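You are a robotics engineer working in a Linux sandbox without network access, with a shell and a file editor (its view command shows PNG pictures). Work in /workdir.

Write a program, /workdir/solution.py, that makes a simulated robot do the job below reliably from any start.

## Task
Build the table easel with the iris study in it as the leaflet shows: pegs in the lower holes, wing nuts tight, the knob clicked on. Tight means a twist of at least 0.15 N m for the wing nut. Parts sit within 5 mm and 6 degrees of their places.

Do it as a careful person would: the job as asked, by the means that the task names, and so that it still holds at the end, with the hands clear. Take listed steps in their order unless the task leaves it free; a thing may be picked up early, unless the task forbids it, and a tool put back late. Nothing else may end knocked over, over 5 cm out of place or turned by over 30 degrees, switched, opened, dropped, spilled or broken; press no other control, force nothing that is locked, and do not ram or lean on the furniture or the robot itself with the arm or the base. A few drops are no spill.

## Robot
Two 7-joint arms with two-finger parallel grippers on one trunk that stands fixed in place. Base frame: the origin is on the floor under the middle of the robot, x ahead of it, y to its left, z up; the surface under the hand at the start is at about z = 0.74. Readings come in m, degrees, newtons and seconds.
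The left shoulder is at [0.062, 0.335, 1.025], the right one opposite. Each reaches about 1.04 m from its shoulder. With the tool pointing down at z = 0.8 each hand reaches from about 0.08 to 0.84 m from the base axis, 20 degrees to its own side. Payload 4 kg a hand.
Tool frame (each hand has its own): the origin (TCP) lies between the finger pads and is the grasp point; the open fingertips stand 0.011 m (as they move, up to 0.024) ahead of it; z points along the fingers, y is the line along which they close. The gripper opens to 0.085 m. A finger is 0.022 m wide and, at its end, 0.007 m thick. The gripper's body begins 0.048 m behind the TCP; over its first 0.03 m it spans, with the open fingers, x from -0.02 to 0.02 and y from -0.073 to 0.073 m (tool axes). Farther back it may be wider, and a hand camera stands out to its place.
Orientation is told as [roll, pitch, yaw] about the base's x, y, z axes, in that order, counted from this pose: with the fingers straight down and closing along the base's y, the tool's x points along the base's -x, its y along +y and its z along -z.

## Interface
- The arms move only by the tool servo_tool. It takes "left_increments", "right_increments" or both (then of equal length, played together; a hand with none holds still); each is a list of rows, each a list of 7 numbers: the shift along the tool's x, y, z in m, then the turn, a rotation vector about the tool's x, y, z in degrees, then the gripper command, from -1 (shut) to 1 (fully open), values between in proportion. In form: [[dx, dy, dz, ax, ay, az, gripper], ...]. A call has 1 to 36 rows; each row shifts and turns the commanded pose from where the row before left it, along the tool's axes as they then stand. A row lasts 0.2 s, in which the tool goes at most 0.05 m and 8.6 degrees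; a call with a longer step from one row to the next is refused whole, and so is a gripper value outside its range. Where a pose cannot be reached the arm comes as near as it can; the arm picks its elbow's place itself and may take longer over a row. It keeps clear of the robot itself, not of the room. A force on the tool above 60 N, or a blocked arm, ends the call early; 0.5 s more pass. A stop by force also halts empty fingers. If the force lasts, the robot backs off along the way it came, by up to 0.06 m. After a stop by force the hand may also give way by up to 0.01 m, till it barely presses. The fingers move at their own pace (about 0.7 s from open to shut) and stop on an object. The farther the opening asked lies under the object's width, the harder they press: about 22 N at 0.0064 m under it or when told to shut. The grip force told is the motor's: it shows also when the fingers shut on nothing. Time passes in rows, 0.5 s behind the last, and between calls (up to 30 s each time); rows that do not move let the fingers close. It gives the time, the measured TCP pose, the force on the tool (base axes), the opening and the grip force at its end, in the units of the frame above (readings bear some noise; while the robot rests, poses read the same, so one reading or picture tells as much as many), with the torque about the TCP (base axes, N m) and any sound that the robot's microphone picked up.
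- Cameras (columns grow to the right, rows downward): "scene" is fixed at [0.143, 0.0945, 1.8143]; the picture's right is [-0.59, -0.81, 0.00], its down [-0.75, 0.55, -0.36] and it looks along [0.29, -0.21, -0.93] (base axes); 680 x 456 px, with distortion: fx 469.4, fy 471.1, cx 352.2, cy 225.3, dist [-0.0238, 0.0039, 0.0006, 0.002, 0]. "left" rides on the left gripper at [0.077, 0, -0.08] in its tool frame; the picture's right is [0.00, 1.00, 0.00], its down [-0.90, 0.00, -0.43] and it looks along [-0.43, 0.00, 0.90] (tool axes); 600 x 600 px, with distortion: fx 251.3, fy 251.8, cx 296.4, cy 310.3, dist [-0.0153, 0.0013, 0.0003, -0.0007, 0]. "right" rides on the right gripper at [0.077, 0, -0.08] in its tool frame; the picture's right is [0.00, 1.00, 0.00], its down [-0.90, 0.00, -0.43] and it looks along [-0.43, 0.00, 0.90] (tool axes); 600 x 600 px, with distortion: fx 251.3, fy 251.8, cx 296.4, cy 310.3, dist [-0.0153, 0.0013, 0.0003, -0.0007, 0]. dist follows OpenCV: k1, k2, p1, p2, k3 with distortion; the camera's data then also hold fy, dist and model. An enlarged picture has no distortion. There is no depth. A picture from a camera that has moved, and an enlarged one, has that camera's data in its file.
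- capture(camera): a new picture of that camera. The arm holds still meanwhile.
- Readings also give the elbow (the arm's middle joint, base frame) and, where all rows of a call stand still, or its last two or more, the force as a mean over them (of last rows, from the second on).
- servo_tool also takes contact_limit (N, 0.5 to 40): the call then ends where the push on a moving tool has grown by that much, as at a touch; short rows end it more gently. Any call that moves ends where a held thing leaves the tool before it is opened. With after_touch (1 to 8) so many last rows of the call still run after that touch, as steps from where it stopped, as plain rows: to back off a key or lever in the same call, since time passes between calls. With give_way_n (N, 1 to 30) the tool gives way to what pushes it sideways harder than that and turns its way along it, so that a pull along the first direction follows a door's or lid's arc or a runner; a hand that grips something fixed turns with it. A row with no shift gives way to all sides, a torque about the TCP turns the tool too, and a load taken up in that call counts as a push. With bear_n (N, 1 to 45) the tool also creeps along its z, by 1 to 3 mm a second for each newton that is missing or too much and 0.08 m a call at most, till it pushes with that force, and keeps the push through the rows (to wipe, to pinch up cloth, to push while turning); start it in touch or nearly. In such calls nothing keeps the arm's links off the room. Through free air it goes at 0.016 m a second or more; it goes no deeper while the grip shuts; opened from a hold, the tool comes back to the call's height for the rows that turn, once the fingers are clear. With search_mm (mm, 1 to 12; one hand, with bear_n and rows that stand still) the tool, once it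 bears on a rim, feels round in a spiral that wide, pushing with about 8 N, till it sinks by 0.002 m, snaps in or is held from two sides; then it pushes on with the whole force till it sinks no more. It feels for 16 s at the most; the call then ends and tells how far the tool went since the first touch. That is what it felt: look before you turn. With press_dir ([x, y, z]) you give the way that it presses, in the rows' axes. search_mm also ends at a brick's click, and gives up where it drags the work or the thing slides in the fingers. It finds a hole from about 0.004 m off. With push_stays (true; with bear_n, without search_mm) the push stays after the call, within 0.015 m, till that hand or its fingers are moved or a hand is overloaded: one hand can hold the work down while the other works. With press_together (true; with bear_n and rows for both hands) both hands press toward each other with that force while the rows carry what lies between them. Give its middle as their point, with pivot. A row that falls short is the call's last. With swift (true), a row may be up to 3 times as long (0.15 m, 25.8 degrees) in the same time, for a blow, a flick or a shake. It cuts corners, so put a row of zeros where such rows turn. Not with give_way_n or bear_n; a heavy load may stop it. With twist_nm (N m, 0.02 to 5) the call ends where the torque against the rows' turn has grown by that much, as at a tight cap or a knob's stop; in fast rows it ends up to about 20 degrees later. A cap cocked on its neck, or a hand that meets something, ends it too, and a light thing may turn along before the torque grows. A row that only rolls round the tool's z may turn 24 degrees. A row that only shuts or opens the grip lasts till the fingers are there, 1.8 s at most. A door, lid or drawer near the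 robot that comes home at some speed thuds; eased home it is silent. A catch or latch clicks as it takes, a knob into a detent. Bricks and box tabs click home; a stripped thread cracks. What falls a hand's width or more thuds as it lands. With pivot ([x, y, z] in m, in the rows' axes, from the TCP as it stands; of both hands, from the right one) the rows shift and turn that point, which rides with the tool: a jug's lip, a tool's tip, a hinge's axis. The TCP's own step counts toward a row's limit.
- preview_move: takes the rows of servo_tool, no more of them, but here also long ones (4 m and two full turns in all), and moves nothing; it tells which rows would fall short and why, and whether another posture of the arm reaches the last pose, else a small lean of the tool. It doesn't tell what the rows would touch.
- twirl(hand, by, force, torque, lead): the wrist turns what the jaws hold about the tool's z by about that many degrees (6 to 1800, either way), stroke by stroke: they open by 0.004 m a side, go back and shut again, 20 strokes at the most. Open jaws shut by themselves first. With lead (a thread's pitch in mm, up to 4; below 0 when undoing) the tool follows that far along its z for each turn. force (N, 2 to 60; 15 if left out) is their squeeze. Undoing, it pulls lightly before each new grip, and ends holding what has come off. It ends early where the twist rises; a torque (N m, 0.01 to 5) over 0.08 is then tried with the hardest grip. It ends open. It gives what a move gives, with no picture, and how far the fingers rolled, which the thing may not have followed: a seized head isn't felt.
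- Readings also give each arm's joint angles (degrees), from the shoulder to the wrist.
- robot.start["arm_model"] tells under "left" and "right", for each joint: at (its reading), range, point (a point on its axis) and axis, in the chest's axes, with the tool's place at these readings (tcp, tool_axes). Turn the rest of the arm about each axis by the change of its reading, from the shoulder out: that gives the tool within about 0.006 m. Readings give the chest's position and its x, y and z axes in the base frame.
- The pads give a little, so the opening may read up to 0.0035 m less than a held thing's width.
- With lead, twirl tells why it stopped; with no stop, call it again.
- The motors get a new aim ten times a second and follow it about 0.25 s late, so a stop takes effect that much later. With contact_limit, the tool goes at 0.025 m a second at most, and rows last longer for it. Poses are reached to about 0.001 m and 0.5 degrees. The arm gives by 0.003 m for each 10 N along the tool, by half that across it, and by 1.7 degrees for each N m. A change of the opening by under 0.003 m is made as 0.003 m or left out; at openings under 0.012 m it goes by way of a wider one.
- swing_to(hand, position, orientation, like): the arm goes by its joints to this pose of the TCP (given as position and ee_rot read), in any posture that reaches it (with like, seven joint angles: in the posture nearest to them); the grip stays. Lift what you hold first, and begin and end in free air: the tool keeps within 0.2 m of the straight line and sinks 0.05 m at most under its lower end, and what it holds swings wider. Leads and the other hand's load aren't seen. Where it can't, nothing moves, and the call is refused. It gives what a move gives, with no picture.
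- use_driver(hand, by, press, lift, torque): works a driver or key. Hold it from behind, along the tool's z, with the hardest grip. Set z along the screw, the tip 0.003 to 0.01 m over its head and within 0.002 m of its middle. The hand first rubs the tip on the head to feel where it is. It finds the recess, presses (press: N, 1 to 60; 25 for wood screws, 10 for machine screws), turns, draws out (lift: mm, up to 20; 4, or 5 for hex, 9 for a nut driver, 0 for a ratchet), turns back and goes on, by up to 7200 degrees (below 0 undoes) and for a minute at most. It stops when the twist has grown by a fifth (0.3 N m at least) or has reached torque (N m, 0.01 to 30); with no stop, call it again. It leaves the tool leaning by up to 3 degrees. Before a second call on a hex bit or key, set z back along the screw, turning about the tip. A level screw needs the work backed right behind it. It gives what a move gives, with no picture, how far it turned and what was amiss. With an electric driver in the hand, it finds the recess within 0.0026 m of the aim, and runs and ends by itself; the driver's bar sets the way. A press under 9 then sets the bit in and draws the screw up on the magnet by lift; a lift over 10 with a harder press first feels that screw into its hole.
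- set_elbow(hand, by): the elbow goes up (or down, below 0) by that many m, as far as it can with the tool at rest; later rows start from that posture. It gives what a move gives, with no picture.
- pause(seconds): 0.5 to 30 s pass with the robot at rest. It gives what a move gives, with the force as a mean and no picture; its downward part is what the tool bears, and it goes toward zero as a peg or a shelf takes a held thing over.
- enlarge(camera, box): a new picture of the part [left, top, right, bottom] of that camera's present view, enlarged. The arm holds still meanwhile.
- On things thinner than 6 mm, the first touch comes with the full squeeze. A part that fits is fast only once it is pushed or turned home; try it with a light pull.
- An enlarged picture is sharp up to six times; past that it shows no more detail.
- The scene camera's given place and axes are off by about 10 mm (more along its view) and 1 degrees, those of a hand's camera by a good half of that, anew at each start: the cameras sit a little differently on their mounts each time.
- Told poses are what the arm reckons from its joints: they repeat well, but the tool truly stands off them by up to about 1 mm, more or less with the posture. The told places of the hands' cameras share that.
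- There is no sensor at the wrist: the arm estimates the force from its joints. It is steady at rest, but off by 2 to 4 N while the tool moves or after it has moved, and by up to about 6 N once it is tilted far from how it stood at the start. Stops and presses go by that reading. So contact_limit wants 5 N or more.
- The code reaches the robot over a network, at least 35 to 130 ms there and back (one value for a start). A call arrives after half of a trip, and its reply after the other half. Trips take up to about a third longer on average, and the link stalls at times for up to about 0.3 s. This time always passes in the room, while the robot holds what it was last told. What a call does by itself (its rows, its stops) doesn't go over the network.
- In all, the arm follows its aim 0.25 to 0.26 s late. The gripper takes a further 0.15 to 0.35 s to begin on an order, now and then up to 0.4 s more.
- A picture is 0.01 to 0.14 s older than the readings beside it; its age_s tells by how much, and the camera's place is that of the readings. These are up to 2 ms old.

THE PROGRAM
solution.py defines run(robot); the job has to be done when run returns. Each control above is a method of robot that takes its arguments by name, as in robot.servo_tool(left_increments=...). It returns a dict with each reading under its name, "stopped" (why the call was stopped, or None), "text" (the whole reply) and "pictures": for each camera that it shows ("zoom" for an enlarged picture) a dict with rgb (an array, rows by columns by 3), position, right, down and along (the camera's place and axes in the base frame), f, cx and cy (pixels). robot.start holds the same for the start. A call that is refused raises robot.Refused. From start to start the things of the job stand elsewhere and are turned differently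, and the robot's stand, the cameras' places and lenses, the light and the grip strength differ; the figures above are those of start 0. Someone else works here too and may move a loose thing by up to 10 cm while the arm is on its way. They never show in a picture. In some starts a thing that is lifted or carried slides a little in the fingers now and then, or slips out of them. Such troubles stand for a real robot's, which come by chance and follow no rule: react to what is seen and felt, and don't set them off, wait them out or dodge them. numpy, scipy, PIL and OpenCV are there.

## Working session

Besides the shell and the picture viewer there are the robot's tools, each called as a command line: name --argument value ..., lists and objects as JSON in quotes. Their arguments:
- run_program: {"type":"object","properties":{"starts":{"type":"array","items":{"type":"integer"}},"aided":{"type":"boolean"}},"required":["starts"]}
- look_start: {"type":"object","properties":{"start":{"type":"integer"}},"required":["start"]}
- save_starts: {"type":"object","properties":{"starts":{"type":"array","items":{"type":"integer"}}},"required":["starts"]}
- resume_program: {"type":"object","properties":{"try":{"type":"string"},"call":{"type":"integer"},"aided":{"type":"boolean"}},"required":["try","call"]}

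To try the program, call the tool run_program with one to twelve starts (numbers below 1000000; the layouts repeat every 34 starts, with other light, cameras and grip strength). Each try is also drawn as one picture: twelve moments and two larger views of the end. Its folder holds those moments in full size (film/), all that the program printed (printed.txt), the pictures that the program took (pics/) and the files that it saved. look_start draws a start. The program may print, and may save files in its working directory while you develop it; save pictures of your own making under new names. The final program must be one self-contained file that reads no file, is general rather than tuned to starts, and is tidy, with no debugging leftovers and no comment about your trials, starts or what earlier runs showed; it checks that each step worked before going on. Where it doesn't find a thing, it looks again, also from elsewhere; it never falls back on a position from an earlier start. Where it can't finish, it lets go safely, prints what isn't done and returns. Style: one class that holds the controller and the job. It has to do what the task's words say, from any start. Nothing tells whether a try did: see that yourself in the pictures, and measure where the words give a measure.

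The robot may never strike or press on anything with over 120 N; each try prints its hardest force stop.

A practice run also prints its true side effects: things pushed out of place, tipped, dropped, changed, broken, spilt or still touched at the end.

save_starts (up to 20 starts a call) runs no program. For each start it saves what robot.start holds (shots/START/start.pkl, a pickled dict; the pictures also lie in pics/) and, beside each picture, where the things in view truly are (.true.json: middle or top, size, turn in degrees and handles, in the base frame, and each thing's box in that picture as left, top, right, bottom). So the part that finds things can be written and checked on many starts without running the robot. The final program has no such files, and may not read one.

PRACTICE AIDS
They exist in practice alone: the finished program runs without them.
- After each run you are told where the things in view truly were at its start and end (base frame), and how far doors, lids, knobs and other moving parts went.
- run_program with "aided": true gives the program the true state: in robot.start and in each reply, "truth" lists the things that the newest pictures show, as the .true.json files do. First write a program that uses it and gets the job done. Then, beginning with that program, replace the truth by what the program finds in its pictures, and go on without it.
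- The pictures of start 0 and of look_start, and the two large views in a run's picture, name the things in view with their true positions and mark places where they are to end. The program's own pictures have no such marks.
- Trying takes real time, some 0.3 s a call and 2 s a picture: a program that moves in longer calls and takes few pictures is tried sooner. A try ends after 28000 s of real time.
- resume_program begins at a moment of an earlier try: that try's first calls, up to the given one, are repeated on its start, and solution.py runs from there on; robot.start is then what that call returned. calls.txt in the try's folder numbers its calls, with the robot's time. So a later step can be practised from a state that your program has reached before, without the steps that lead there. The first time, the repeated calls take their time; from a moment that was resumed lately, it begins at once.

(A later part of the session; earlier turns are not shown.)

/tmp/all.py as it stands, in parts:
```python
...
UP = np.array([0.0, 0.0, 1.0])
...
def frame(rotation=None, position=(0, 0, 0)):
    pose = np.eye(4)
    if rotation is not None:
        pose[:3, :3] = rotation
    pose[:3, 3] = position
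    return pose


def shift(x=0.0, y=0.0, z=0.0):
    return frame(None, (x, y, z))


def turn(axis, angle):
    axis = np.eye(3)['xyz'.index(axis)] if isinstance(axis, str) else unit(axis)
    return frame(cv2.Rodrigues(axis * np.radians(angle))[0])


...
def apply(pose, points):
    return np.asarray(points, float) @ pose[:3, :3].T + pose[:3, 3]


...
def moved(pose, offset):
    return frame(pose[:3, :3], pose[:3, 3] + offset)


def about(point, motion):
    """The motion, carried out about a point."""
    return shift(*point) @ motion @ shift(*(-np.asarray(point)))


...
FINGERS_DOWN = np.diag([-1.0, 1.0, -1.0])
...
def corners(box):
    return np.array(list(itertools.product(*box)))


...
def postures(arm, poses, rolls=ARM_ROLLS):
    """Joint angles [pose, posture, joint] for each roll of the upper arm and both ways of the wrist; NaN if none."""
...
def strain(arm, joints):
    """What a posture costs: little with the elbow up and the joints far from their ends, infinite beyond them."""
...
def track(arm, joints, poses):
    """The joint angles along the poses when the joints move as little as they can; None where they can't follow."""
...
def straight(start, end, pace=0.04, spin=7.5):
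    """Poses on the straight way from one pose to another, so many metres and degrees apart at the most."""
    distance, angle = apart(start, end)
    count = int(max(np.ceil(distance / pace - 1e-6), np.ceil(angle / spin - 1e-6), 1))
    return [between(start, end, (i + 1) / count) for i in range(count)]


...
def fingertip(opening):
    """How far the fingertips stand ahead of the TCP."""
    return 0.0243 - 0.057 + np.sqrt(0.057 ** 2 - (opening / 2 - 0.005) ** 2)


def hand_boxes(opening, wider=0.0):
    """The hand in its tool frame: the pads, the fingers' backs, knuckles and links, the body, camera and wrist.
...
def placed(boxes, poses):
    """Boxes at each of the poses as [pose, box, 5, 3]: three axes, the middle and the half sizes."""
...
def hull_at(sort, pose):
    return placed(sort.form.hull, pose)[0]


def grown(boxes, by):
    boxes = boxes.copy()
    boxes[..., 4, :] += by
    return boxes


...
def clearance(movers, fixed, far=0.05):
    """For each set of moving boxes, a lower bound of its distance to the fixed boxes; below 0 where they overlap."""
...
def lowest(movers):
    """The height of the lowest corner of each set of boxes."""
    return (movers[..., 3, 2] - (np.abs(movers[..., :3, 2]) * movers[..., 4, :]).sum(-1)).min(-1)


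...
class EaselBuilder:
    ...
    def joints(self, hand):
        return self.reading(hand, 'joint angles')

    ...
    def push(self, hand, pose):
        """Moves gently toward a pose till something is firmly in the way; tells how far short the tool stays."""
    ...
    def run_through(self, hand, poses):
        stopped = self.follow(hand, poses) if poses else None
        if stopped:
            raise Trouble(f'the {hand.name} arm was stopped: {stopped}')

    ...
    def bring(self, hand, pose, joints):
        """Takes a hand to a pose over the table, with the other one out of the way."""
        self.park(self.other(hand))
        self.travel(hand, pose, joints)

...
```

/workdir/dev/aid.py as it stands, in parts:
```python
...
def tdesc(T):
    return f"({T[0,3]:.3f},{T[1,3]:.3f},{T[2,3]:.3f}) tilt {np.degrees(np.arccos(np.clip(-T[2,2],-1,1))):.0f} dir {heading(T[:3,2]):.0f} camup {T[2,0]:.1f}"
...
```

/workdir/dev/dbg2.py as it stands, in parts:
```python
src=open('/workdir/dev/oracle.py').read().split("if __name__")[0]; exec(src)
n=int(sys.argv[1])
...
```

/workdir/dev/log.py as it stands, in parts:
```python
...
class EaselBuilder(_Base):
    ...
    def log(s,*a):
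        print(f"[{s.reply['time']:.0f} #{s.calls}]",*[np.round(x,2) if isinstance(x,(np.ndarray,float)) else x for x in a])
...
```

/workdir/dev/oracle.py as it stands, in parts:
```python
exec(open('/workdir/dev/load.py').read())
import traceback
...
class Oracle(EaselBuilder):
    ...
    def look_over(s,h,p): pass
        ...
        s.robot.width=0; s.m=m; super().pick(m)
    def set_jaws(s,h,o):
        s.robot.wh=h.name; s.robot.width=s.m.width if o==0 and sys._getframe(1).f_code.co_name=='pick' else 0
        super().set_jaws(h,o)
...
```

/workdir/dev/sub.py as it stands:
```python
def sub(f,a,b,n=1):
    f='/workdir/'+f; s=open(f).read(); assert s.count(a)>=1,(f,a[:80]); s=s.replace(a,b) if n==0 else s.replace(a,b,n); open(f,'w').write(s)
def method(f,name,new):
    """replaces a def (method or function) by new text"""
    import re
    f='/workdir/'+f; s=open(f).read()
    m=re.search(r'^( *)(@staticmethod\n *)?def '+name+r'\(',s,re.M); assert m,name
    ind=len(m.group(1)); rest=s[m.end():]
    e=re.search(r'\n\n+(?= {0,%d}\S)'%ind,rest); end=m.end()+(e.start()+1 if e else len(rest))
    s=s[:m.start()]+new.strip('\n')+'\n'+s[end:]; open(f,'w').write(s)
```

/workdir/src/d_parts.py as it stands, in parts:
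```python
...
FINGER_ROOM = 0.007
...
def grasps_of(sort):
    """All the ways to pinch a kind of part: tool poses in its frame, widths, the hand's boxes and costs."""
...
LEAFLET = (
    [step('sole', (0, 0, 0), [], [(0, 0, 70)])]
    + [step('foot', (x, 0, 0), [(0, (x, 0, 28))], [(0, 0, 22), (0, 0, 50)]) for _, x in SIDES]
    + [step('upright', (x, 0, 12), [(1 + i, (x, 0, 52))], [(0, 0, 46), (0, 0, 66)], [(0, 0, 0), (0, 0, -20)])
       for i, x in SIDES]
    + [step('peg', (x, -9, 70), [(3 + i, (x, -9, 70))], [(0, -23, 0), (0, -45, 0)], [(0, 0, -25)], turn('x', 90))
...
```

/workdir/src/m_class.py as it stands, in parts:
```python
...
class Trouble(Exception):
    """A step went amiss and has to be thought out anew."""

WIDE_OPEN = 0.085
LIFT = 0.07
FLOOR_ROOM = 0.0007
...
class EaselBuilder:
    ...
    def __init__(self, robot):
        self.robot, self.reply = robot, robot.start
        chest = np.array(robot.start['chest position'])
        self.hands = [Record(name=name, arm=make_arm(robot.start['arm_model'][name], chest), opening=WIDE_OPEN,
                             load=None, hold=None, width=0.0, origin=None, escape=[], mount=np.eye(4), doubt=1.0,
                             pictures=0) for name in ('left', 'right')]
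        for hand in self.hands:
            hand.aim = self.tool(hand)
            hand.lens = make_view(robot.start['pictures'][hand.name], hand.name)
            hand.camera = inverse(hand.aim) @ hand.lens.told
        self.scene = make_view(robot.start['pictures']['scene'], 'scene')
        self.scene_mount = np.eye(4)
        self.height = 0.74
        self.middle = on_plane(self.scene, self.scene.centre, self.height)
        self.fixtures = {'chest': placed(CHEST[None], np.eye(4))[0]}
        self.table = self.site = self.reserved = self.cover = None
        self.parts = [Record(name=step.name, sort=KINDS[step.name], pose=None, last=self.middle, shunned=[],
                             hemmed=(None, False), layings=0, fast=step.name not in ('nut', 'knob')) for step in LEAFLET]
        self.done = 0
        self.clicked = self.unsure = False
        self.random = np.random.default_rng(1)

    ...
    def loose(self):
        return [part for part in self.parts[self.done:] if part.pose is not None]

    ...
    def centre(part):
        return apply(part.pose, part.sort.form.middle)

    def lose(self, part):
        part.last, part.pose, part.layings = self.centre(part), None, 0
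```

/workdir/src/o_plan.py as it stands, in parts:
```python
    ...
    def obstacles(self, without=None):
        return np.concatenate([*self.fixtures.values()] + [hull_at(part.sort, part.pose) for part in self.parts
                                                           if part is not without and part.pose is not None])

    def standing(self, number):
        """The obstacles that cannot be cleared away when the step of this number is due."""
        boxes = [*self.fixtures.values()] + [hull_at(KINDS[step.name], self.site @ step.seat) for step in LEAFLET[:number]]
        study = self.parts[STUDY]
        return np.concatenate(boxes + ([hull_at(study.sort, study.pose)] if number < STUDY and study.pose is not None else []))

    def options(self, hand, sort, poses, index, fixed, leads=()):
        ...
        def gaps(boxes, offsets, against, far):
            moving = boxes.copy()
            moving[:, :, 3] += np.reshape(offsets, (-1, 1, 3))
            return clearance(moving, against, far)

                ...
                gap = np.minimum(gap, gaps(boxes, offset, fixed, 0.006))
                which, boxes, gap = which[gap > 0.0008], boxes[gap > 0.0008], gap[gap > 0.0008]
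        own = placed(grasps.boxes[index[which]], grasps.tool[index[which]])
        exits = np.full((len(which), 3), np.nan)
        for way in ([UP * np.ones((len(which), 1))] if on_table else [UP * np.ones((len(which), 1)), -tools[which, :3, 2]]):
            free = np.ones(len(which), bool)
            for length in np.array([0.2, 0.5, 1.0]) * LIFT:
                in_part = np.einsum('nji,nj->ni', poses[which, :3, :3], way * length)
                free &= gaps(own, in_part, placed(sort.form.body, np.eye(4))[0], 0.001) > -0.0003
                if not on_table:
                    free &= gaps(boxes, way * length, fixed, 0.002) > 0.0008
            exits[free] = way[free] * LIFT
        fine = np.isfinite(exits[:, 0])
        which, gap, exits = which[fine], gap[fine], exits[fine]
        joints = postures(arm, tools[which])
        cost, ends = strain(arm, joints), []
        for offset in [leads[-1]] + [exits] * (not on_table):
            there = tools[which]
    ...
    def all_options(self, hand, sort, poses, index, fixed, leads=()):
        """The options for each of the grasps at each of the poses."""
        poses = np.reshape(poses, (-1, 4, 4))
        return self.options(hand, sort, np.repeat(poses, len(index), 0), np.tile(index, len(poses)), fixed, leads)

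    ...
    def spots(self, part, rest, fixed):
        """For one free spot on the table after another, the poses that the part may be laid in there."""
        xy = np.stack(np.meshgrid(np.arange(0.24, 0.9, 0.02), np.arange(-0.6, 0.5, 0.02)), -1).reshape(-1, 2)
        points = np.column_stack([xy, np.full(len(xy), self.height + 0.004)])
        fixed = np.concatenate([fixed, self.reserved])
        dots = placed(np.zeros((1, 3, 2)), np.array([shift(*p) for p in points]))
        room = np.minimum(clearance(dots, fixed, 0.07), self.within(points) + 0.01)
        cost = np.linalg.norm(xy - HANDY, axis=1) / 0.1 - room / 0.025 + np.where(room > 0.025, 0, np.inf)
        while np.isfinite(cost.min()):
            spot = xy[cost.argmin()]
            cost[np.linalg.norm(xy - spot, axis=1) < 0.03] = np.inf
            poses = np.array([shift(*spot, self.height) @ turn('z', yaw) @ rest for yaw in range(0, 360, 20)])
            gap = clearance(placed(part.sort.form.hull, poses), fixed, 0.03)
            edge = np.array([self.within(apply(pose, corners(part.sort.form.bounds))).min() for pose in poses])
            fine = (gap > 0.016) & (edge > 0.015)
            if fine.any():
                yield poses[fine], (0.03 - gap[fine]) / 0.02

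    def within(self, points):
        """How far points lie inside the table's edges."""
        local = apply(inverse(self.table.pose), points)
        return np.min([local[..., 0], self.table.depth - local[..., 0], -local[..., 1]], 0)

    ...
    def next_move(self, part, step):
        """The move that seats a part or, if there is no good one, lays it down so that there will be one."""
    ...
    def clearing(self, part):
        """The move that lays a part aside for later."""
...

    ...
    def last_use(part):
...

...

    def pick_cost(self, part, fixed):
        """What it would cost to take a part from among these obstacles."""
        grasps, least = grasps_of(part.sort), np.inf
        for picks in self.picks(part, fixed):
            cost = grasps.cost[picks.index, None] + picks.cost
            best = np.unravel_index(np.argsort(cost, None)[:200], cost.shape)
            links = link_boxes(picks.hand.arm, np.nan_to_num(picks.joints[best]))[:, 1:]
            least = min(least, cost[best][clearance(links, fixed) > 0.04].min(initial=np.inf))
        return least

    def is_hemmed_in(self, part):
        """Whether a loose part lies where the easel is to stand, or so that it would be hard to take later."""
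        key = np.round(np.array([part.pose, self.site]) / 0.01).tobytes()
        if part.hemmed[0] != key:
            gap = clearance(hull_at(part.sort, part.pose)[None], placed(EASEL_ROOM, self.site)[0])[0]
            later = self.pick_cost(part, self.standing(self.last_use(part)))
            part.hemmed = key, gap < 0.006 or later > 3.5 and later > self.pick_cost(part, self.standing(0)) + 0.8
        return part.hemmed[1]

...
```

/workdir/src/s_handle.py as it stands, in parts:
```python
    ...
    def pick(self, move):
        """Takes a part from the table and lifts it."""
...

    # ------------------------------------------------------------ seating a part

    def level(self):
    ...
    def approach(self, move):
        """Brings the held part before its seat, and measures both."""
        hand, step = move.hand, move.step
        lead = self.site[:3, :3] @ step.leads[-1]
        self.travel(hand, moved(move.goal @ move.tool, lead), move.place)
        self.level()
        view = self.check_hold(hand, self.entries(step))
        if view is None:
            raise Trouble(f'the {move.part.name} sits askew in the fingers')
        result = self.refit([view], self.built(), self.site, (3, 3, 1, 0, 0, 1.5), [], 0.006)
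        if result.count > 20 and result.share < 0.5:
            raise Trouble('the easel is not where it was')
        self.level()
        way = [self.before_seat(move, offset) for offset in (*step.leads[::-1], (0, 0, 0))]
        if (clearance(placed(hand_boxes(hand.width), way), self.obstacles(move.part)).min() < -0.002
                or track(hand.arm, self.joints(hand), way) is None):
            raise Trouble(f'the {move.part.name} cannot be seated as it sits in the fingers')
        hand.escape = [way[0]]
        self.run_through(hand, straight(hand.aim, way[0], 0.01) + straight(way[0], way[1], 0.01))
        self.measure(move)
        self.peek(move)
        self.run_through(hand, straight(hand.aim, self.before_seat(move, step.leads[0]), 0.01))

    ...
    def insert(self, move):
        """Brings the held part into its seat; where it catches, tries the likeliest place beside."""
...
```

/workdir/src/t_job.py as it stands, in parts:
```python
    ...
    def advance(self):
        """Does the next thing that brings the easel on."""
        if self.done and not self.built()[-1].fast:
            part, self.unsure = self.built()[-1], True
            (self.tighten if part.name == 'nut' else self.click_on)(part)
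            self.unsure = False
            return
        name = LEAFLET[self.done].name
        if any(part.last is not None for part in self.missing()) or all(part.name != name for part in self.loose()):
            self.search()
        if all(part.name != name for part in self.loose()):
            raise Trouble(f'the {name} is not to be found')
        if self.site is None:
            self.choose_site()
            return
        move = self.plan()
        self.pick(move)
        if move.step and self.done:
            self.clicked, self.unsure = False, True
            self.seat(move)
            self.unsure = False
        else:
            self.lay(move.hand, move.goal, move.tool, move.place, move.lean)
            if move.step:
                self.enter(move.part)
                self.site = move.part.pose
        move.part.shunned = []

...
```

```bash
cd /workdir && export OMP_NUM_THREADS=1; python3 - <<'EOF'
import sys; sys.path.insert(0,'/workdir/dev')
from sub import *
sub('src/o_plan.py',"""                free &= gaps(own, in_part, placed(sort.form.body, np.eye(4))[0], 0.001) > -0.0003
""","""                needed = 0.006 if length == LIFT else -0.0003
                free &= gaps(own, in_part, placed(sort.form.body, np.eye(4))[0], 0.007) > needed
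""")
sub('src/o_plan.py',"""        fixed = np.concatenate([fixed, self.reserved])
""","""        fixed = np.concatenate([fixed, self.reserved] + [each.room for each in self.loose() if each is not part])
""")
sub('src/m_class.py',"hemmed=(None, False), layings=0,","hemmed=(None, False), room=np.zeros((0, 5, 3)), layings=0, shoves=0,")
sub('src/o_plan.py','''    def pick_cost(self, part, fixed):
        """What it would cost to take a part from among these obstacles."""
        grasps, least = grasps_of(part.sort), np.inf
        for picks in self.picks(part, fixed):
''','''    def pick_cost(self, sort, pose, fixed):
        """What it would cost to take a part that lies so among these obstacles."""
        grasps, least = grasps_of(sort), np.inf
        for picks in (self.all_options(hand, sort, pose, np.arange(len(grasps.cost)), fixed) for hand in self.hands):
''')
sub('src/o_plan.py',"""            later = self.pick_cost(part, self.standing(self.last_use(part)))
            part.hemmed = key, gap < 0.006 or later > 3.5 and later > self.pick_cost(part, self.standing(0)) + 0.8
""","""            now, later = (self.pick_cost(part.sort, part.pose, self.standing(n)) for n in (0, self.last_use(part)))
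            part.hemmed = key, gap < 0.006 or later > max(now + 0.8, 3.5)
""")
method('src/o_plan.py','plan','''
    def making_room(self, part, attempt, depth=1):
        """The move that clears away a loose part without which the attempt would find a move for this one."""
        others = [each for each in self.loose() if each is not part and each.name != 'study' and each.layings < 4]
        others.sort(key=lambda each: np.linalg.norm(self.centre(each) - self.centre(part)))
        homes = [each.pose for each in others]
        for absent in [[each] for each in others] + [others]:
            for each in absent:
                each.pose = None
            move = attempt()
            for each, home in zip(others, homes):
                each.pose = home
            if move:
                hands = placed(hand_boxes(move.width, FINGER_ROOM), np.array([part.pose, move.goal]) @ move.tool)
                part.room = np.concatenate([*hands, grown(hull_at(part.sort, move.goal), 0.02)])
                for each in absent:
                    if len(absent) == 1 or clearance(hull_at(each.sort, each.pose)[None], part.room)[0] < 0.005:
                        move = self.clearing(each) or depth and self.making_room(each, lambda: self.clearing(each), 0)
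                        if move:
                            return move
        return None

    def shoving(self, part):
        """The move that pushes a part along the table with the shut fingertips, to where it is easier to take."""
        fixed, shut, best = self.obstacles(part), hand_boxes(0.0), None
        tools = np.array([turn('z', yaw) @ turn('y', lean) @ turn('z', roll) @ frame(FINGERS_DOWN) for yaw, lean, roll
                          in itertools.product(range(0, 360, 15), (0, 20, 40, 55), range(0, 360, 90))])
        tools[:, :2, 3] = self.centre(part)[:2] - tools[:, :2, 2] * fingertip(0.0)
        tools[:, 2, 3] = self.height + 0.002 - lowest(placed(shut, tools))
        for yaw, length in itertools.product(range(0, 360, 20), (0.05, 0.1)):
            along, starts = turn('z', yaw)[:3, 0], tools.copy()
            slide = np.array([moved(part.pose, along * way) for way in np.linspace(0.02, length + 0.015, 6)])
            if (clearance(placed(part.sort.form.hull, slide), fixed).min() < 0.006
                    or self.within(apply(slide[-1], corners(part.sort.form.bounds))).min() < 0.04):
                continue
            for _ in range(60):
                starts[clearance(placed(shut, starts), hull_at(part.sort, part.pose)) < 0.005, :3, 3] -= 0.003 * along
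            offsets = [LIFT * UP, 0.03 * UP, *np.outer(np.linspace(0, length, 6), along), length * along + LIFT * UP]
            ways = np.array([shift(*offset) @ starts for offset in offsets])
            ways = ways[:, np.min([clearance(placed(shut, poses), fixed, 0.01) for poses in ways], 0) > 0.005]
            goal = moved(part.pose, length * along)
            turned = [about(goal[:3, 3], turn('z', angle)) @ goal for angle in (-40, 0, 40) if part.sort.small or not angle]
            then = np.mean([min(self.pick_cost(part.sort, pose, fixed), 12) for pose in turned]) if ways.size else 12
            for hand in self.hands if then < 12 else ():
                first, *others = (postures(hand.arm, ways[k]) for k in (0, 2, -2, -1))
                cost = np.max([strain(hand.arm, q) + 99 * ~(np.abs(q - first).max(2) < 60) for q in (first, *others)], 0)
                cost += (then + 10 * length + 3 * np.maximum(-ways[0, :, :3, 2] @ along, 0) + ways[0, :, 2, 2])[:, None]
                i, k = np.unravel_index(cost.argmin(), cost.shape)
                if cost[i, k] < (best.cost if best else 50):
                    best = Record(part=part, hand=hand, way=ways[[0, 2, -2, -1], i], pick=first[i, k], goal=goal,
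                                  cost=cost[i, k], tool=None)
        return best

    def plan(self):
        """The next move: one that makes room where room is needed, else one that brings the step's part on."""
        step = LEAFLET[self.done]
        hemmed = sorted(filter(self.is_hemmed_in, self.loose()), key=lambda part: part.name != step.name)
        own = [part for part in hemmed[:1] if part.name == step.name]
        move = first_of(self.clearing(part) for part in hemmed[len(own):] if part.layings < 3)
        if move:
            return move
        twins = [part for part in self.loose() if part.name == step.name]
        moves = [move for move in (self.next_move(part, step) for part in twins) if move]
        if moves:
            return min(moves, key=lambda move: move.cost + 2 * (move.step is None) - 9 * any(move.part is p for p in own))
        move = (first_of(self.making_room(part, lambda: self.next_move(part, step)) for part in twins)
                or first_of(self.shoving(part) for part in twins + hemmed if part.shoves < 3 and part.name != 'study'))
        if move is None:
            raise Trouble(f'there is no way to bring the {step.name} to its seat')
        return move
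''')
sub('src/m_class.py','''WIDE_OPEN = 0.085
''','''def first_of(things):
    return next(filter(None, things), None)


WIDE_OPEN = 0.085
''')
sub('src/t_job.py',"""        move = self.plan()
        self.pick(move)
""","""        move = self.plan()
        if move.tool is None:
            self.shove(move)
            return
        self.pick(move)
""")
sub('src/s_handle.py',"""    # ------------------------------------------------------------ seating a part
""",'''    def shove(self, move):
        """Pushes a part along the table; afterwards it has to be found anew."""
        hand, part, (above, start, end, away) = move.hand, move.part, move.way
        self.bring(hand, above, move.pick)
        planned = self.centre(part)
        self.look_over(hand, part)
        self.set_jaws(hand, 0.0)
        start, hand.escape = moved(start, self.centre(part) - planned), [above]
        part.shoves += 1
        if self.push(hand, start) > 0.003:
            raise Trouble(f'the fingers met something on their way to the {part.name}')
        self.push(hand, end)
        self.run_through(hand, straight(hand.aim, away, 0.01))
        part.pose, hand.escape = move.goal, []
        self.set_jaws(hand, WIDE_OPEN)
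        self.lose(part)

    # ------------------------------------------------------------ seating a part
''')
sub('src/s_handle.py',"""                or track(hand.arm, self.joints(hand), way) is None):
            raise Trouble(f'the {move.part.name} cannot""","""                or track(hand.arm, self.joints(hand), straight(hand.aim, way[1]) + straight(*way[1:])) is None):
            raise Trouble(f'the {move.part.name} cannot""")
sub('dev/oracle.py',"    def set_jaws(s,h,o):","""    def shove(s,m):
        s.log.append(f"{m.part.name}~:{m.hand.name[0]}{m.cost:.1f}")
        if s.verbose: print('   shove',m.part.name,m.hand.name,m.cost,tdesc(m.way[1]),tdesc(m.way[2]),'cpu',round(time.time()-s.t0,1))
        super().shove(m); m.part.pose=m.goal; m.part.last=None
    def set_jaws(s,h,o):""")
EOF
(python3 dev/oracle.py 8,29,21,15 > /tmp/c1.txt 2>&1 &) ; python3 dev/oracle.py 11,12,31 > /tmp/c2.txt 2>&1; sleep 15; cat /tmp/c1.txt /tmp/c2.txt | uniq -c | grep -v "is built"
```

```text
      1 == 8 site [0.56 0.13] -30 t=867 calls=422 swings=18 short=0 cpu=21 foot>:r1.3 upright>:r2.8 mast>:l3.9 nut>:r1.4 sole>:l6.9 sole:r1.7 foot:r1.3 foot:r1.4 upright:l1.6 upright>:r3.1 upright:r2.3 peg:r2.3 peg:r2.4 trough:l0.9* ledge>:r7.5 ledge:r3.6* rail:r2.0* nut:l0.7* nut:r2.5* mast:l3.2** study:l1.4** clamp:l1.4* knob:l1.3
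      1 == 29 site [0.56 0.08] -135 t=760 calls=369 swings=13 short=0 cpu=17 foot>:l1.2 sole:r2.5 foot:l1.0 foot:l0.8 upright:l2.4 upright>:r4.2 upright:l2.9 peg:l2.7 peg:l3.2 trough:l0.6* ledge:l3.7* rail:r1.3* nut:r1.5* nut:r1.8* mast:l2.4* study:l1.6* clamp:l1.4* knob:r1.5
      1 == 21 site [ 0.56 -0.05] -60 t=749 calls=376 swings=14 short=0 cpu=18 foot>:l0.4 nut>:r2.2 sole:r0.4 foot:l0.4 foot:r0.6 upright:l2.1 upright>:r3.3 upright:r2.7 peg:r2.5 peg:l2.5 trough:l0.9* ledge:r3.1* rail:r1.2* nut:l0.7* nut:r1.7* mast:l2.5* study:l1.4** clamp:r1.1 knob:r1.2
      1 == 15 site [0.58 0.05] 45 t=799 calls=388 swings=8 short=0 cpu=17 peg>:r3.0 nut>:r1.8 clamp>:l0.5 foot:r0.7 foot:l0.8 upright:l3.0 upright>:r3.1 upright:l2.5 peg:r2.7 peg:r2.7 trough:l1.0* ledge>:r7.9 ledge:r3.3* rail:r1.6* nut:r0.8* nut:l2.3* mast:l2.4* study:l2.1** clamp:l0.8 knob:r1.4
      1 == 11 site [0.56 0.  ] -120 t=889 calls=435 swings=21 short=0 cpu=39 foot>:r1.1 nut>:r2.8 knob>:r2.2 sole:l0.8 foot:r0.4 foot:r1.2 upright>:r2.6 upright:l2.6 upright>:l2.7 upright:r1.5 peg:l2.4 peg:l2.5 trough:l0.6* ledge>:r5.0 ledge:l4.5* rail:r1.5* nut:l1.0* nut~:r4.3 nut>:l2.4 nut:r1.3* mast:l4.0* study:l1.4** clamp:l0.7* knob:l1.5
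      1 == 12 site [ 0.59 -0.  ] -105 t=794 calls=396 swings=8 short=0 cpu=24 foot>:l2.5 foot>:r0.8 sole:r0.7 foot:r0.5 foot:r1.2 upright:l3.1 upright>:r2.5 upright:l1.9 peg:r3.6 peg:r2.9 trough:l0.7* rail>:r2.8 ledge>:r4.0 ledge:r2.4* rail:r1.1* nut:l1.4* nut:r1.1* mast:l2.5* study:l1.4** clamp:l0.7* knob:r1.5
      1 == 31 site [0.6  0.05] -48 t=762 calls=376 swings=18 short=0 cpu=15 foot:r1.0 foot:l0.8 upright:l2.0 upright>:r2.7 upright:r2.7 peg:r2.4 peg:r2.6 trough:l1.0* ledge>:r8.4 ledge:l5.2* rail:r2.6* nut:l2.5* nut:r2.2* mast>:l4.2 mast:l2.9* study:l1.8** clamp:r1.3* knob:l1.6
```

```bash
cd /workdir && cat src/q_calib.py src/e_find.py
```

```text
    def viewpoint(self, hands, point, distance, unlike=(), slants=(0, 20, 40)):
        """A hand, and a free pose and posture for it, that shows a point well from that far; None if there is none.

        The tool is turned by 80 degrees at least from the poses in unlike.
        """
        best = Record(cost=np.inf)
        for hand in hands:
            sight = hand.camera[:3, :3] @ unit((0, -0.3, 1))
            tools, costs = [], []
            for slant, yaw in itertools.product(slants, range(0, 360, 30)):
                for side in range(0, 360, 45) if slant else (0,):
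                    tool = turn((np.cos(np.radians(side)), np.sin(np.radians(side)), 0), slant) @ turn('z', yaw)
                    tool = tool @ frame(FINGERS_DOWN)
                    tool[:3, 3] = point - tool[:3, :3] @ (hand.camera[:3, 3] + sight * distance)
                    if all(apart(tool, pose)[1] >= 80 for pose in unlike):
                        tools.append(tool)
                        costs.append(slant / 25)
            if not tools:
                continue
            tools = np.array(tools)
            joints = postures(hand.arm, tools)
            cost = strain(hand.arm, joints) + np.abs(np.nan_to_num(joints) - self.joints(hand)).max(2) / 120
            boxes = placed(hand_boxes(WIDE_OPEN), tools)
            free = (clearance(boxes, self.obstacles(hand.load)) > 0.03) & (lowest(boxes) > self.height + 0.03)
            cost += np.where(free, costs, np.inf)[:, None]
            i, k = np.unravel_index(cost.argmin(), cost.shape)
            if cost[i, k] < best.cost:
                best = Record(cost=cost[i, k], hand=hand, pose=tools[i], joints=joints[i, k])
        return best if np.isfinite(best.cost) else None

    def look_around(self, hands, point, distance, slants=((0, 20, 40),)):
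        """Views of a point from above, one for each set of slants, each from another side."""
        views, poses = [], []
        for choice in slants:
            spot = self.viewpoint(hands, point, distance, poses, choice)
            if spot is None:
                continue
            poses.append(spot.pose)
            try:
                self.bring(spot.hand, spot.pose, spot.joints)
            except Trouble as trouble:
                print(f'A look is left out: {trouble}.')
                continue
            if spot.hand.opening < 0.06:
                self.set_jaws(spot.hand, WIDE_OPEN)
            camera = spot.pose @ spot.hand.camera
            views.append(self.picture(spot.hand, apply(camera, [(-0.7, -1.0, 1), (0.7, 0.4, 1)]), 0))
        return views

    def displacement(self, view, parts):
        """How far from their places, all alike, the parts appear in a view."""
        offsets = plane_grid(np.zeros(3), 0.075, 0.0025).reshape(-1, 3)
        stuffs = {tone: foreground(view, tone, (), self.height) for tone in {part.sort.tone for part in parts}}
        scores = -np.linalg.norm(offsets, axis=1)
        for part in parts:
            outline = outline_of(part.sort, part.pose)
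            seen = apply(inverse(view.pose), outline.points + offsets[:, None, None])
            scores += np.nan_to_num(contrasts(look_up(view, stuffs[part.sort.tone], seen))) @ outline.weights
        return offsets[scores > scores.max() - 0.03 * len(parts)].mean(0)

    def calibrate(self, views, rough):
        """Fits together how the cameras sit on their mounts and where the loose parts lie."""
        parts = [part for part in self.loose() if not part.sort.small]
        cameras = [hand for hand in (None, *self.hands) if any(view.hand is hand for view in views)]
        spreads = [s for hand in cameras for s in np.array([6, 6, 12, 10, 10, 10]) * (MM if hand else 2 * MM)]
        spreads += [s for view in views for s in ([0.0003] * 3 + [0.0006] * 3 if view.hand else [1e-6] * 6)]
        spreads += [0.02, 0.02, 0.03] + [0.003, 0.003, 0.05] * len(parts)
        middles = [self.centre(part) for part in parts]
        mounts, poses = {}, {}

        def arrange(numbers):
            sixes, threes = np.split(numbers, [6 * (len(cameras) + len(views))])
            sixes, threes = sixes.reshape(-1, 6), threes.reshape(-1, 3)
            common = about(np.mean(middles, 0), nudge((*threes[0, :2], 0, 0, 0, threes[0, 2])))
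            for part, middle, (x, y, yaw) in zip(parts, middles, threes[1:]):
                poses[id(part)] = common @ about(middle, nudge((x, y, 0, 0, 0, yaw))) @ part.pose
            for hand, six in zip(cameras, sixes):
                mounts[id(hand)] = (hand.mount if hand else self.scene_mount) @ nudge(six)
            eyes = [view.told @ nudge(six) @ mounts[id(view.hand)] for view, six in zip(views, sixes[len(cameras):])]
            return [(part, views[i], eyes[i], part.sort.form, poses[id(part)]) for i, part in pairs]

        def others(part, _):
            return [(each.sort.form.solids, poses[id(each)], -0.0004) for each in parts
                    if each is not part and np.linalg.norm(each.pose[:3, 3] - part.pose[:3, 3]) < 0.25]

        pairs = [(i, part) for i, view in enumerate(views) for part in parts
                 if len(edge_samples(view, part.sort.form, part.pose).uv) > 12]
        start = np.zeros(len(spreads))
        for i, view in enumerate(views if rough else (), len(cameras)):
            start[6 * i:6 * i + 3] = -self.displacement(view, parts) @ view.told[:3, :3]
        result = fit(arrange, spreads, [10, 8, 6, 4, 3, 2][0 if rough else 3:], others, start)
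        arrange(result.numbers)
        for part in parts:
            part.pose = poses[id(part)]
        for hand in filter(None, cameras):
            hand.mount = mounts[id(hand)]
        self.scene_mount = mounts.get(id(None), self.scene_mount)
        for view in views:
            view.pose, view.maps = view.told @ mounts[id(view.hand)], {}
        return result


# ---------------------------------------------------------------- finding things in a picture

TONES = {'light': 0.15, 'dark': -0.3, 'brass': 0.0, 'paper': 0.8}
BOARD = shape([block(420, (0, 3), (0, 297))])
BOARD_LEAN = turn('x', -30)


def silhouette(view, things):
    """The pixels that the things, each (boxes, pose, slack), cover."""
    mask = np.zeros(view.size[::-1], np.uint8)
    for boxes, pose, slack in things:
        for box in boxes:
            seen = apply(inverse(view.pose) @ pose, corners(np.linspace(box[:, 0] + slack, box[:, 1] - slack, 4, axis=1)))
            uv = np.clip(pixels(view, seen[seen[:, 2] > 0.01]), -1e4, 1e4)
            if len(uv) > 2:
                cv2.fillConvexPoly(mask, cv2.convexHull(uv.round().astype(np.int32)), 1)
    return mask > 0


def tone_map(view, tone, covered=()):
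    """How much each pixel looks like this stuff rather than the grey table: its warmth and a share of its brightness."""
    image = cv2.GaussianBlur(view.image.astype(np.float32), (0, 0), 0.7) + 8
    tones = np.log(image[..., 0] / image[..., 2]) + TONES[tone] * np.log(image.mean(2))
    return np.where(silhouette(view, [*view.blockers, *covered]), np.nan, tones)


def foreground(view, tone, covered, height):
    """From 0 where a pixel shows the bare table to 1 where it shows such stuff; NaN where it is covered."""
    tones = tone_map(view, tone, covered)
    width = int(0.1 * view.f / np.linalg.norm(on_plane(view, view.centre, height) - view.pose[:3, 3])) + 9
    smooth = cv2.medianBlur(np.nan_to_num(tones, nan=9), 5)
    bare = np.minimum(ndimage.grey_opening(smooth, width), np.percentile(smooth, 15) + 0.3)
    return np.clip((tones - bare - 0.12) / 0.28, 0, 1)


def look_up(view, image, seen):
    """The image's values at points that are given in the camera's frame; NaN outside of it."""
    uv = pixels(view, seen).astype(np.float32).reshape(-1, 2)
    rows = np.resize(uv, (len(uv) // 1000 + 1, 1000, 2))
    values = cv2.remap(np.asarray(image, np.float32), rows, None, cv2.INTER_NEAREST, borderValue=np.nan)
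    return values.ravel()[:len(uv)].reshape(seen.shape[:-1])


def probes(points, sides):
    """Sets of two points on a thing and two beside it, in an order that goes round its sides; each side weighs alike."""
    sides = np.array(sides)
    counts = np.bincount(sides)[sides]
    rank = np.array([(sides[:i] == side).sum() for i, side in enumerate(sides)])
    order = np.argsort(rank, kind='stable')
    return Record(points=np.array(points)[order], weights=1 / counts[order] / len(set(sides)))


def outline_of(sort, pose):
    """The probes round a part that lies in this pose."""
    upward = np.abs(pose[2, :3]).argmax()
    across = np.delete(np.arange(3), upward)
    boxes = sort.form.hull[:, [*across, upward]]
    boxes = boxes[np.ptp(boxes[:, :2], axis=2).min(1) > 0.0061]
    points, sides = [], []
    for (side, (axis, end)), box in itertools.product(enumerate(itertools.product((0, 1), (0, 1))), boxes):
        count = int(np.ptp(box[1 - axis]) / 0.022) + 2
        for share in 0.5 + ((0.25 + 0.618 * np.arange(count)) % 1 - 0.5) * (1 - 1 / count):
            rim, out = np.zeros(2), np.eye(2)[axis] * (2 * end - 1)
            rim[axis], rim[1 - axis] = box[axis, end], box[1 - axis, 0] + share * np.ptp(box[1 - axis])
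            inner, outer = rim - (0.002 if sort.small else 0.003) * out, rim + 0.0035 * out
            under, beside = (boxes[((p > boxes[:, :2, 0] - 0.001) & (p < boxes[:, :2, 1] + 0.001)).all(1)]
                             for p in (inner, outer))
            if not len(beside):
                low, top = under[:, 2, 0].min(), under[:, 2, 1].max()
                points.append([(*inner, top - 0.003), (*inner, low + 0.003), (*outer, top), (*outer, low)])
                sides.append(side)
    return probes(apply(pose, np.array(points)[..., np.argsort([*across, upward])]), sides)


def flipped(sort, pose):
    """The pose of a lying part, turned end for end within its outline."""
    points = apply(inverse(pose), outline_of(sort, pose).points).reshape(-1, 3)
    return about(apply(pose, (points.min(0) + points.max(0)) / 2), turn('z', 180)) @ pose


def lookalikes(sort, pose):
    """The pose of a lying part, and those in which it would lie only a little rolled."""
    rests = sorted(sort.rests, key=lambda rest: -rest[2, :3] @ pose[2, :3])
    return [pose @ inverse(rests[0]) @ rest for rest in rests if rest[2, :3] @ rests[0][2, :3] > 0.75]


def painted(view, pose):
    """Above 0 if the view shows the irises on the front of the study or none on its back; below 0 the other way round."""
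    verdict, image = 0.0, view.image.astype(np.float32) + 8
    violet = np.where(silhouette(view, view.blockers), np.nan, np.log(image[..., 2] / image[..., 1]))
    x, z = np.meshgrid(np.linspace(-0.04, 0.04, 30), np.linspace(0.03, 0.135, 40))
    for side in (-1, 1):
        face = apply(inverse(view.pose) @ pose, np.stack([x, np.full(x.shape, side * 0.006), z], -1))
        facing = -side * unit(face.mean((0, 1))) @ (inverse(view.pose) @ pose)[:3, 1]
        values = look_up(view, violet, face)
        if facing > 0.15 and np.isfinite(values).mean() > 0.7:
            verdict -= side * facing * np.clip((values > np.nanmedian(values) + 0.3).mean() / 0.04 - 1, -0.5, 1)
    return verdict


def board_outline():
    """The probes round the leaflet."""
    points, sides = [], []
    for side, out in enumerate(np.array([(0, 0, -1), (-1, 0, 0), (1, 0, 0), (0, 0, 1)])):
        for share in (np.arange(9) * 0.618 + 0.5) % 1 * 1.8 - 0.9:
            rim = BOARD.middle + (out + share * out[::-1]) * np.ptp(BOARD.bounds, axis=1) / 2
            points.append(apply(BOARD_LEAN, rim + np.array([[-0.012], [-0.012], [0.014], [0.014]]) * out))
            sides.append(side)
    return probes(points, sides)


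def contrasts(values):
    """How well each probe stands out, up to 1; NaN where it is out of sight."""
    inner = np.fmin(values[..., 0], values[..., 1])
    return np.clip(inner - np.fmin(values[..., 2], values[..., 3]), -0.5, 1)


def stands_out(view, stuff, outline):
    """How well a thing's outline shows in a map of its stuff, and the share of it that is in sight."""
    found = contrasts(look_up(view, stuff, apply(inverse(view.pose), outline.points)))
    sight = outline.weights @ np.isfinite(found)
    return float(outline.weights @ np.nan_to_num(found) / max(sight, 1e-6)), float(sight)


def best_places(view, stuff, outline, spots, yaws, count):
    """The poses, at the spots and headings, in which a thing's outline shows best in a map of its stuff, with scores."""
    to_camera = inverse(view.pose)
    turns = np.array([turn('z', yaw) for yaw in yaws])
    offsets = np.einsum('ij,njk,pqk->pnqi', to_camera[:3, :3], turns[:, :3, :3], outline.points).astype(np.float32)
    origins = apply(to_camera, spots).astype(np.float32)
    filled = sum(np.nan_to_num(look_up(view, stuff, origins[:, None] + offset[:, 0]), nan=0.6) for offset in offsets[:6])
    spot, yaw = np.divmod(np.argsort(-filled, None)[:max(filled.size // 6, 5000)], len(yaws))
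    scores = np.zeros(len(spot))
    for k, (offset, weight) in enumerate(zip(offsets, outline.weights)):
        scores += weight * np.nan_to_num(contrasts(look_up(view, stuff, origins[spot, None] + offset[yaw])))
        if k % 4 == 3 or k == len(offsets) - 1:
            best = np.argsort(-scores)[:max(len(scores) // 5, 3000)]
            spot, yaw, scores = spot[best], yaw[best], scores[best]
    places = []
    while len(scores) and len(places) < count:
        turned = (yaws[yaw] - yaws[yaw[0]] + 180) % 360 - 180
        near = (np.linalg.norm(spots[spot] - spots[spot[0]], axis=1) < 0.015) & (np.abs(turned) < 40)
        good = near & (scores > scores[0] - 0.03)
        places.append((shift(*spots[spot[good]].mean(0)) @ turn('z', yaws[yaw[0]] + turned[good].mean()), float(scores[0])))
        spot, yaw, scores = spot[~near], yaw[~near], scores[~near]
    return places


def plane_grid(middle, radius, pace):
    """A square of points round a point, at its height."""
    steps = np.arange(-int(radius / pace), int(radius / pace) + 1) * pace
    return middle + np.stack([*np.meshgrid(steps, steps, indexing='ij'), np.zeros((len(steps),) * 2)], -1)


def table_corner(view, middle, yaws, pace=0.005):
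    """The pose of the table's front left corner, x toward the back, and how long its two edges were seen.

    They are the lines, at one of the headings, along which the grey top meets the warm floor.
    """
    points = plane_grid(middle, 0.9, pace)
    warmth = look_up(view, tone_map(view, 'brass'), apply(inverse(view.pose), points))
    grey = np.nanpercentile(warmth[np.linalg.norm(points - middle, axis=2) < 0.3], 30)
    bare = np.where(np.isnan(warmth), np.nan, ndimage.grey_opening(np.nan_to_num(warmth - grey, nan=-9), 9))
    half, best = len(points) // 2, (0.0, np.eye(4), (0.0, 0.0))

    def votes(inside, outside):
        return np.nan_to_num(np.clip((outside - inside) / 0.4 - 0.5, 0, 1) * (np.abs(inside) < 0.4))

    for yaw in yaws:
        turned = cv2.warpAffine(bare, cv2.getRotationMatrix2D((half, half), -yaw, 1), bare.shape,
                                flags=cv2.INTER_NEAREST, borderValue=np.nan)
        fronts = ndimage.uniform_filter1d(votes(turned[4:half], turned[:half - 4]).sum(1), 3)
        front = fronts.argmax() + 2
        lefts = ndimage.uniform_filter1d(votes(turned[front:, half:-4], turned[front:, half + 4:]).sum(0), 3)
        corner = shift(*middle) @ turn('z', yaw) @ shift((front - half) * pace, (lefts.argmax() + 2) * pace)
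        best = max(best, (fronts.max() + lefts.max(), corner, (fronts.max() * pace, lefts.max() * pace)),
                   key=lambda entry: entry[0])
    return best[1:]
```

```bash
cd /workdir && cat src/c_vision.py
```

```text
# ---------------------------------------------------------------- pictures

def make_view(picture, camera):
    """A picture without distortion, with its camera's told pose."""
    image = picture['rgb']
    f, centre = float(picture['f']), np.array([picture['cx'], picture['cy']], float)
    if picture.get('dist') is not None:
        lens = np.array([[f, 0, centre[0]], [0, picture.get('fy', f), centre[1]], [0, 0, 1]])
        ideal = np.array([[f, 0, centre[0]], [0, f, centre[1]], [0, 0, 1]])
        image = cv2.undistort(image, lens, np.asarray(picture['dist'], float), None, ideal)
    axes = np.stack([picture['right'], picture['down'], picture['along']], 1)
    told = frame(Rotation.from_matrix(axes).as_matrix(), picture['position'])
    return Record(camera=camera, image=image, f=f, centre=centre, told=told, pose=told,
                  size=np.array(image.shape[1::-1]), blockers=[], maps={})


def pixels(view, seen):
    """Pixels of points that are given in the camera's frame."""
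    return view.centre + view.f * seen[..., :2] / np.maximum(seen[..., 2:], 1e-3)


def project(view, points):
    return pixels(view, apply(inverse(view.pose), points))


def on_plane(view, uv, height):
    uv = np.asarray(uv, float)
    rays = np.concatenate([(uv - view.centre) / view.f, np.ones(uv.shape[:-1] + (1,))], -1) @ view.pose[:3, :3].T
    return view.pose[:3, 3] + rays * ((height - view.pose[2, 3]) / np.minimum(rays[..., 2:], -1e-6))


def hidden(points, eye, boxes, slack):
    """Whether any of the boxes, made smaller by slack, lies between each point and the eye."""
    if not len(boxes) or not len(points):
        return np.zeros(len(points), bool)
    way = eye - points
    way = np.where(np.abs(way) < 1e-9, 1e-9, way)[:, None]
    a = (boxes[:, :, 0] + slack - points[:, None]) / way
    b = (boxes[:, :, 1] - slack - points[:, None]) / way
    enter, leave = np.minimum(a, b).max(2), np.maximum(a, b).min(2)
    return ((enter < leave) & (leave > 0) & (enter < 1)).any(1)


def edge_table(form, eye):
    """The shape's edges and the outlines of its rods as seen from the eye, fillets allowed for."""
    start, end, first, second = form.start, form.end, form.first, form.second
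    sight = unit(eye - (start + end) / 2)
    a, b = (first * sight).sum(1), (second * sight).sum(1)
    facing = np.where(form.convex, np.maximum(a, b) > 0.03, np.minimum(a, b) > 0.03)
    outline = form.convex & (np.minimum(a, b) <= 0)
    facing &= form.sharp | outline
    out = unit(np.cross(end - start, sight))
    out *= np.sign((out * (first + second)).sum(1))[:, None]
    offset = form.radius[:, None] * (np.where(outline[:, None], out, unit(first + second)) - first - second)
    start, end = start + offset, end + offset
    for x, y, z0, z1, radius in form.rods:
        to = (eye - (x, y, 0)) * (1, 1, 0)
        near = min(radius / max(np.linalg.norm(to), 1e-6), 1.0)
        for side in (-1, 1):
            normal = near * unit(to) + side * np.sqrt(1 - near ** 2) * np.cross(UP, unit(to))
            start = np.vstack([start, (x, y, z0) + radius * normal])
            end = np.vstack([end, (x, y, z1) + radius * normal])
            facing, outline, out = np.append(facing, near < 0.5), np.append(outline, True), np.vstack([out, normal])
    return start, end, facing, outline, out


def edge_samples(view, form, pose, others=(), gap=7.0):
    """Points on the edges of a shape that the view shows; others are (boxes, pose, slack) in the way."""
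    to_camera = inverse(view.pose) @ pose
    eye = inverse(to_camera)[:3, 3]
    start, end, facing, outline, out = edge_table(form, eye)
    depth = np.maximum(np.minimum(apply(to_camera, start)[:, 2], apply(to_camera, end)[:, 2]), 0.05)
    across = np.linalg.norm(np.cross(end - start, unit(eye - (start + end) / 2)), axis=1)
    spread = np.cumsum(np.minimum(view.f * across / depth / gap, 150) * facing)
    count = np.diff(np.floor(spread + 0.5), prepend=0).astype(int)
    edge = np.repeat(np.arange(len(start)), count)
    share = (np.arange(len(edge)) - np.repeat(np.cumsum(count) - count, count) + 0.5) / np.maximum(count[edge], 1)
    points = start[edge] + share[:, None] * (end - start)[edge]
    seen = apply(to_camera, points)
    uv = pixels(view, seen)
    keep = (seen[:, 2] > 0.02) & (uv > 4).all(1) & (uv < view.size - 5).all(1)
    keep[keep] = ~hidden(points[keep] + 0.0015 * unit(eye - points[keep]), eye, form.solids,
                         0.0001 + 0.4 * form.radius.max())
    for boxes, place, slack in (*others, *view.blockers):
        into = inverse(place) @ pose
        keep[keep] = ~hidden(apply(into, points[keep]), apply(into, eye), boxes, slack)
    edge, points, uv = edge[keep], points[keep], uv[keep]
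    along = unit(pixels(view, apply(to_camera, points + 1e-4 * unit(end - start)[edge])) - uv)
    normal = along[:, ::-1] * (1, -1)
    normal *= np.where(((pixels(view, apply(to_camera, points + 1e-4 * out[edge])) - uv) * normal).sum(1) < 0,
                       -1, 1)[:, None]
    return Record(points=points, uv=uv, normal=normal, edge=edge, share=share[keep], outline=outline[edge])


def slopes(view):
    """The picture's gradients along its columns and rows, with the dark tones stretched."""
    if not hasattr(view, 'slopes'):
        image = cv2.GaussianBlur(view.image.astype(np.float32), (0, 0), 0.7)
        image = 255 * ((image + 12) / 267) ** 0.75
        view.slopes = [cv2.Scharr(image, cv2.CV_32F, *d, scale=1 / 32) for d in ((1, 0), (0, 1))]
    return view.slopes


def edge_profiles(view, samples, reach):
    """How strong an edge the picture shows at each step across each sample."""
    steps = np.arange(-reach - 1, reach + 2)
    along = samples.normal[:, ::-1] * (-1, 1)
    total = np.zeros((2, len(along), len(steps), 3), np.float32)
    for side in (-1.5, 0, 1.5):
        at = ((samples.uv + side * along)[:, None] + steps[:, None] * samples.normal[:, None]).astype(np.float32)
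        for k, slope in enumerate(slopes(view)):
            total[k] += cv2.remap(slope, at[..., 0], at[..., 1], cv2.INTER_LINEAR) / 3
    across, lengthwise = (np.linalg.norm(total[0] * d[:, None, :1] + total[1] * d[:, None, 1:], axis=2)
                          for d in (samples.normal, along))
    return steps, across, lengthwise


def edge_matches(view, samples, reach, keep=3):
    """For each sample the offsets and strengths of the best picture edges within reach pixels."""
    steps, across, lengthwise = edge_profiles(view, samples, reach)
    before, here, after = across[:, :-2], across[:, 1:-1], across[:, 2:]
    peak = (here > before) & (here >= after) & (here > 2.5) & (here > 2 * lengthwise[:, 1:-1])
    offset = steps[1:-1] + 0.5 * (before - after) / np.minimum(before - 2 * here + after, -1e-6) * peak
    strength = peak * here / (here + 8)
    best = np.argsort(-strength * np.exp(-0.5 * (offset / reach) ** 2), 1)[:, :keep]
    return np.take_along_axis(offset, best, 1), np.take_along_axis(strength, best, 1)


def fit(arrange, spread, reaches, others, start=None):
    """Fits numbers with the given spreads (or covariance), so that the shapes' edges lie on the pictures' edges.

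    arrange(numbers) lists (key, view, camera pose, shape, pose). reaches are the search widths,
    in pixels, of the rounds. The result holds the numbers, their uncertainty and, for each
    listed sight, the number of samples and the share of them that found an edge.
    """
    spread = np.linalg.cholesky(spread) if np.ndim(spread) == 2 else np.diag(spread)
    numbers = np.zeros(len(spread)) if start is None else np.linalg.solve(spread, start)
    information, support = np.eye(len(spread)), []

    def in_camera(x):
        return [inverse(camera) @ pose for _, _, camera, _, pose in arrange(spread @ x)]

    for reach in reaches:
        sights, now = arrange(spread @ numbers), in_camera(numbers)
        probes = [in_camera(numbers + 1e-3 * e) for e in np.eye(len(spread))]
        rows, offsets, strengths, weights, owners = [], [], [], [], []
        for i, (key, view, camera, form, pose) in enumerate(sights):
            view.pose = camera
            samples = edge_samples(view, form, pose, others(key, view))
            if len(samples.uv) < 6:
                continue
            row = np.zeros((len(samples.uv), len(spread)))
            for k, probe in enumerate(probes):
                if np.abs(probe[i] - now[i]).max() > 1e-13:
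                    row[:, k] = ((pixels(view, apply(probe[i], samples.points)) - samples.uv)
                                 * samples.normal).sum(1) / 1e-3
            offset, strength = edge_matches(view, samples, int(np.ceil(reach)))
            rows.append(row)
            offsets.append(offset)
            strengths.append(strength)
            weights.append(1 / (1 + np.bincount(samples.edge)[samples.edge] / 8))
            owners.append(np.full(len(row), i))
        if not rows:
            support = [(0, 0.0)] * len(sights)
            break
        rows, offsets, strengths, weights, owners = map(np.concatenate, (rows, offsets, strengths, weights, owners))
        step = np.zeros(len(spread))
        for width in np.maximum(reach * np.array([0.6, 0.45, 0.35, 0.25, 0.2, 0.2]), 0.7):
            miss = offsets - (rows @ step)[:, None]
            belief = strengths / (1 + (miss / width) ** 2) ** 2
            pick = belief.argmax(1)[:, None]
            weight = weights * np.take_along_axis(belief, pick, 1)[:, 0] / width ** 2
            information = rows.T @ (rows * weight[:, None]) + np.eye(len(spread))
            step = np.linalg.solve(information, rows.T @ (weight * np.take_along_axis(offsets, pick, 1)[:, 0]) - numbers)
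        numbers = numbers + step
        found = ((np.abs(offsets - (rows @ step)[:, None]) < 1.5) & (strengths > 0)).any(1)
        support = [(int((owners == i).sum()), float(found[owners == i].mean()) if (owners == i).any() else 0.0)
                   for i in range(len(sights))]
    cover = spread @ np.linalg.inv(information) @ spread.T
    count = sum(n for n, _ in support)
    return Record(numbers=spread @ numbers, cover=cover, error=np.sqrt(np.diag(cover)), support=support, count=count,
                  share=sum(n * s for n, s in support) / max(count, 1))
```

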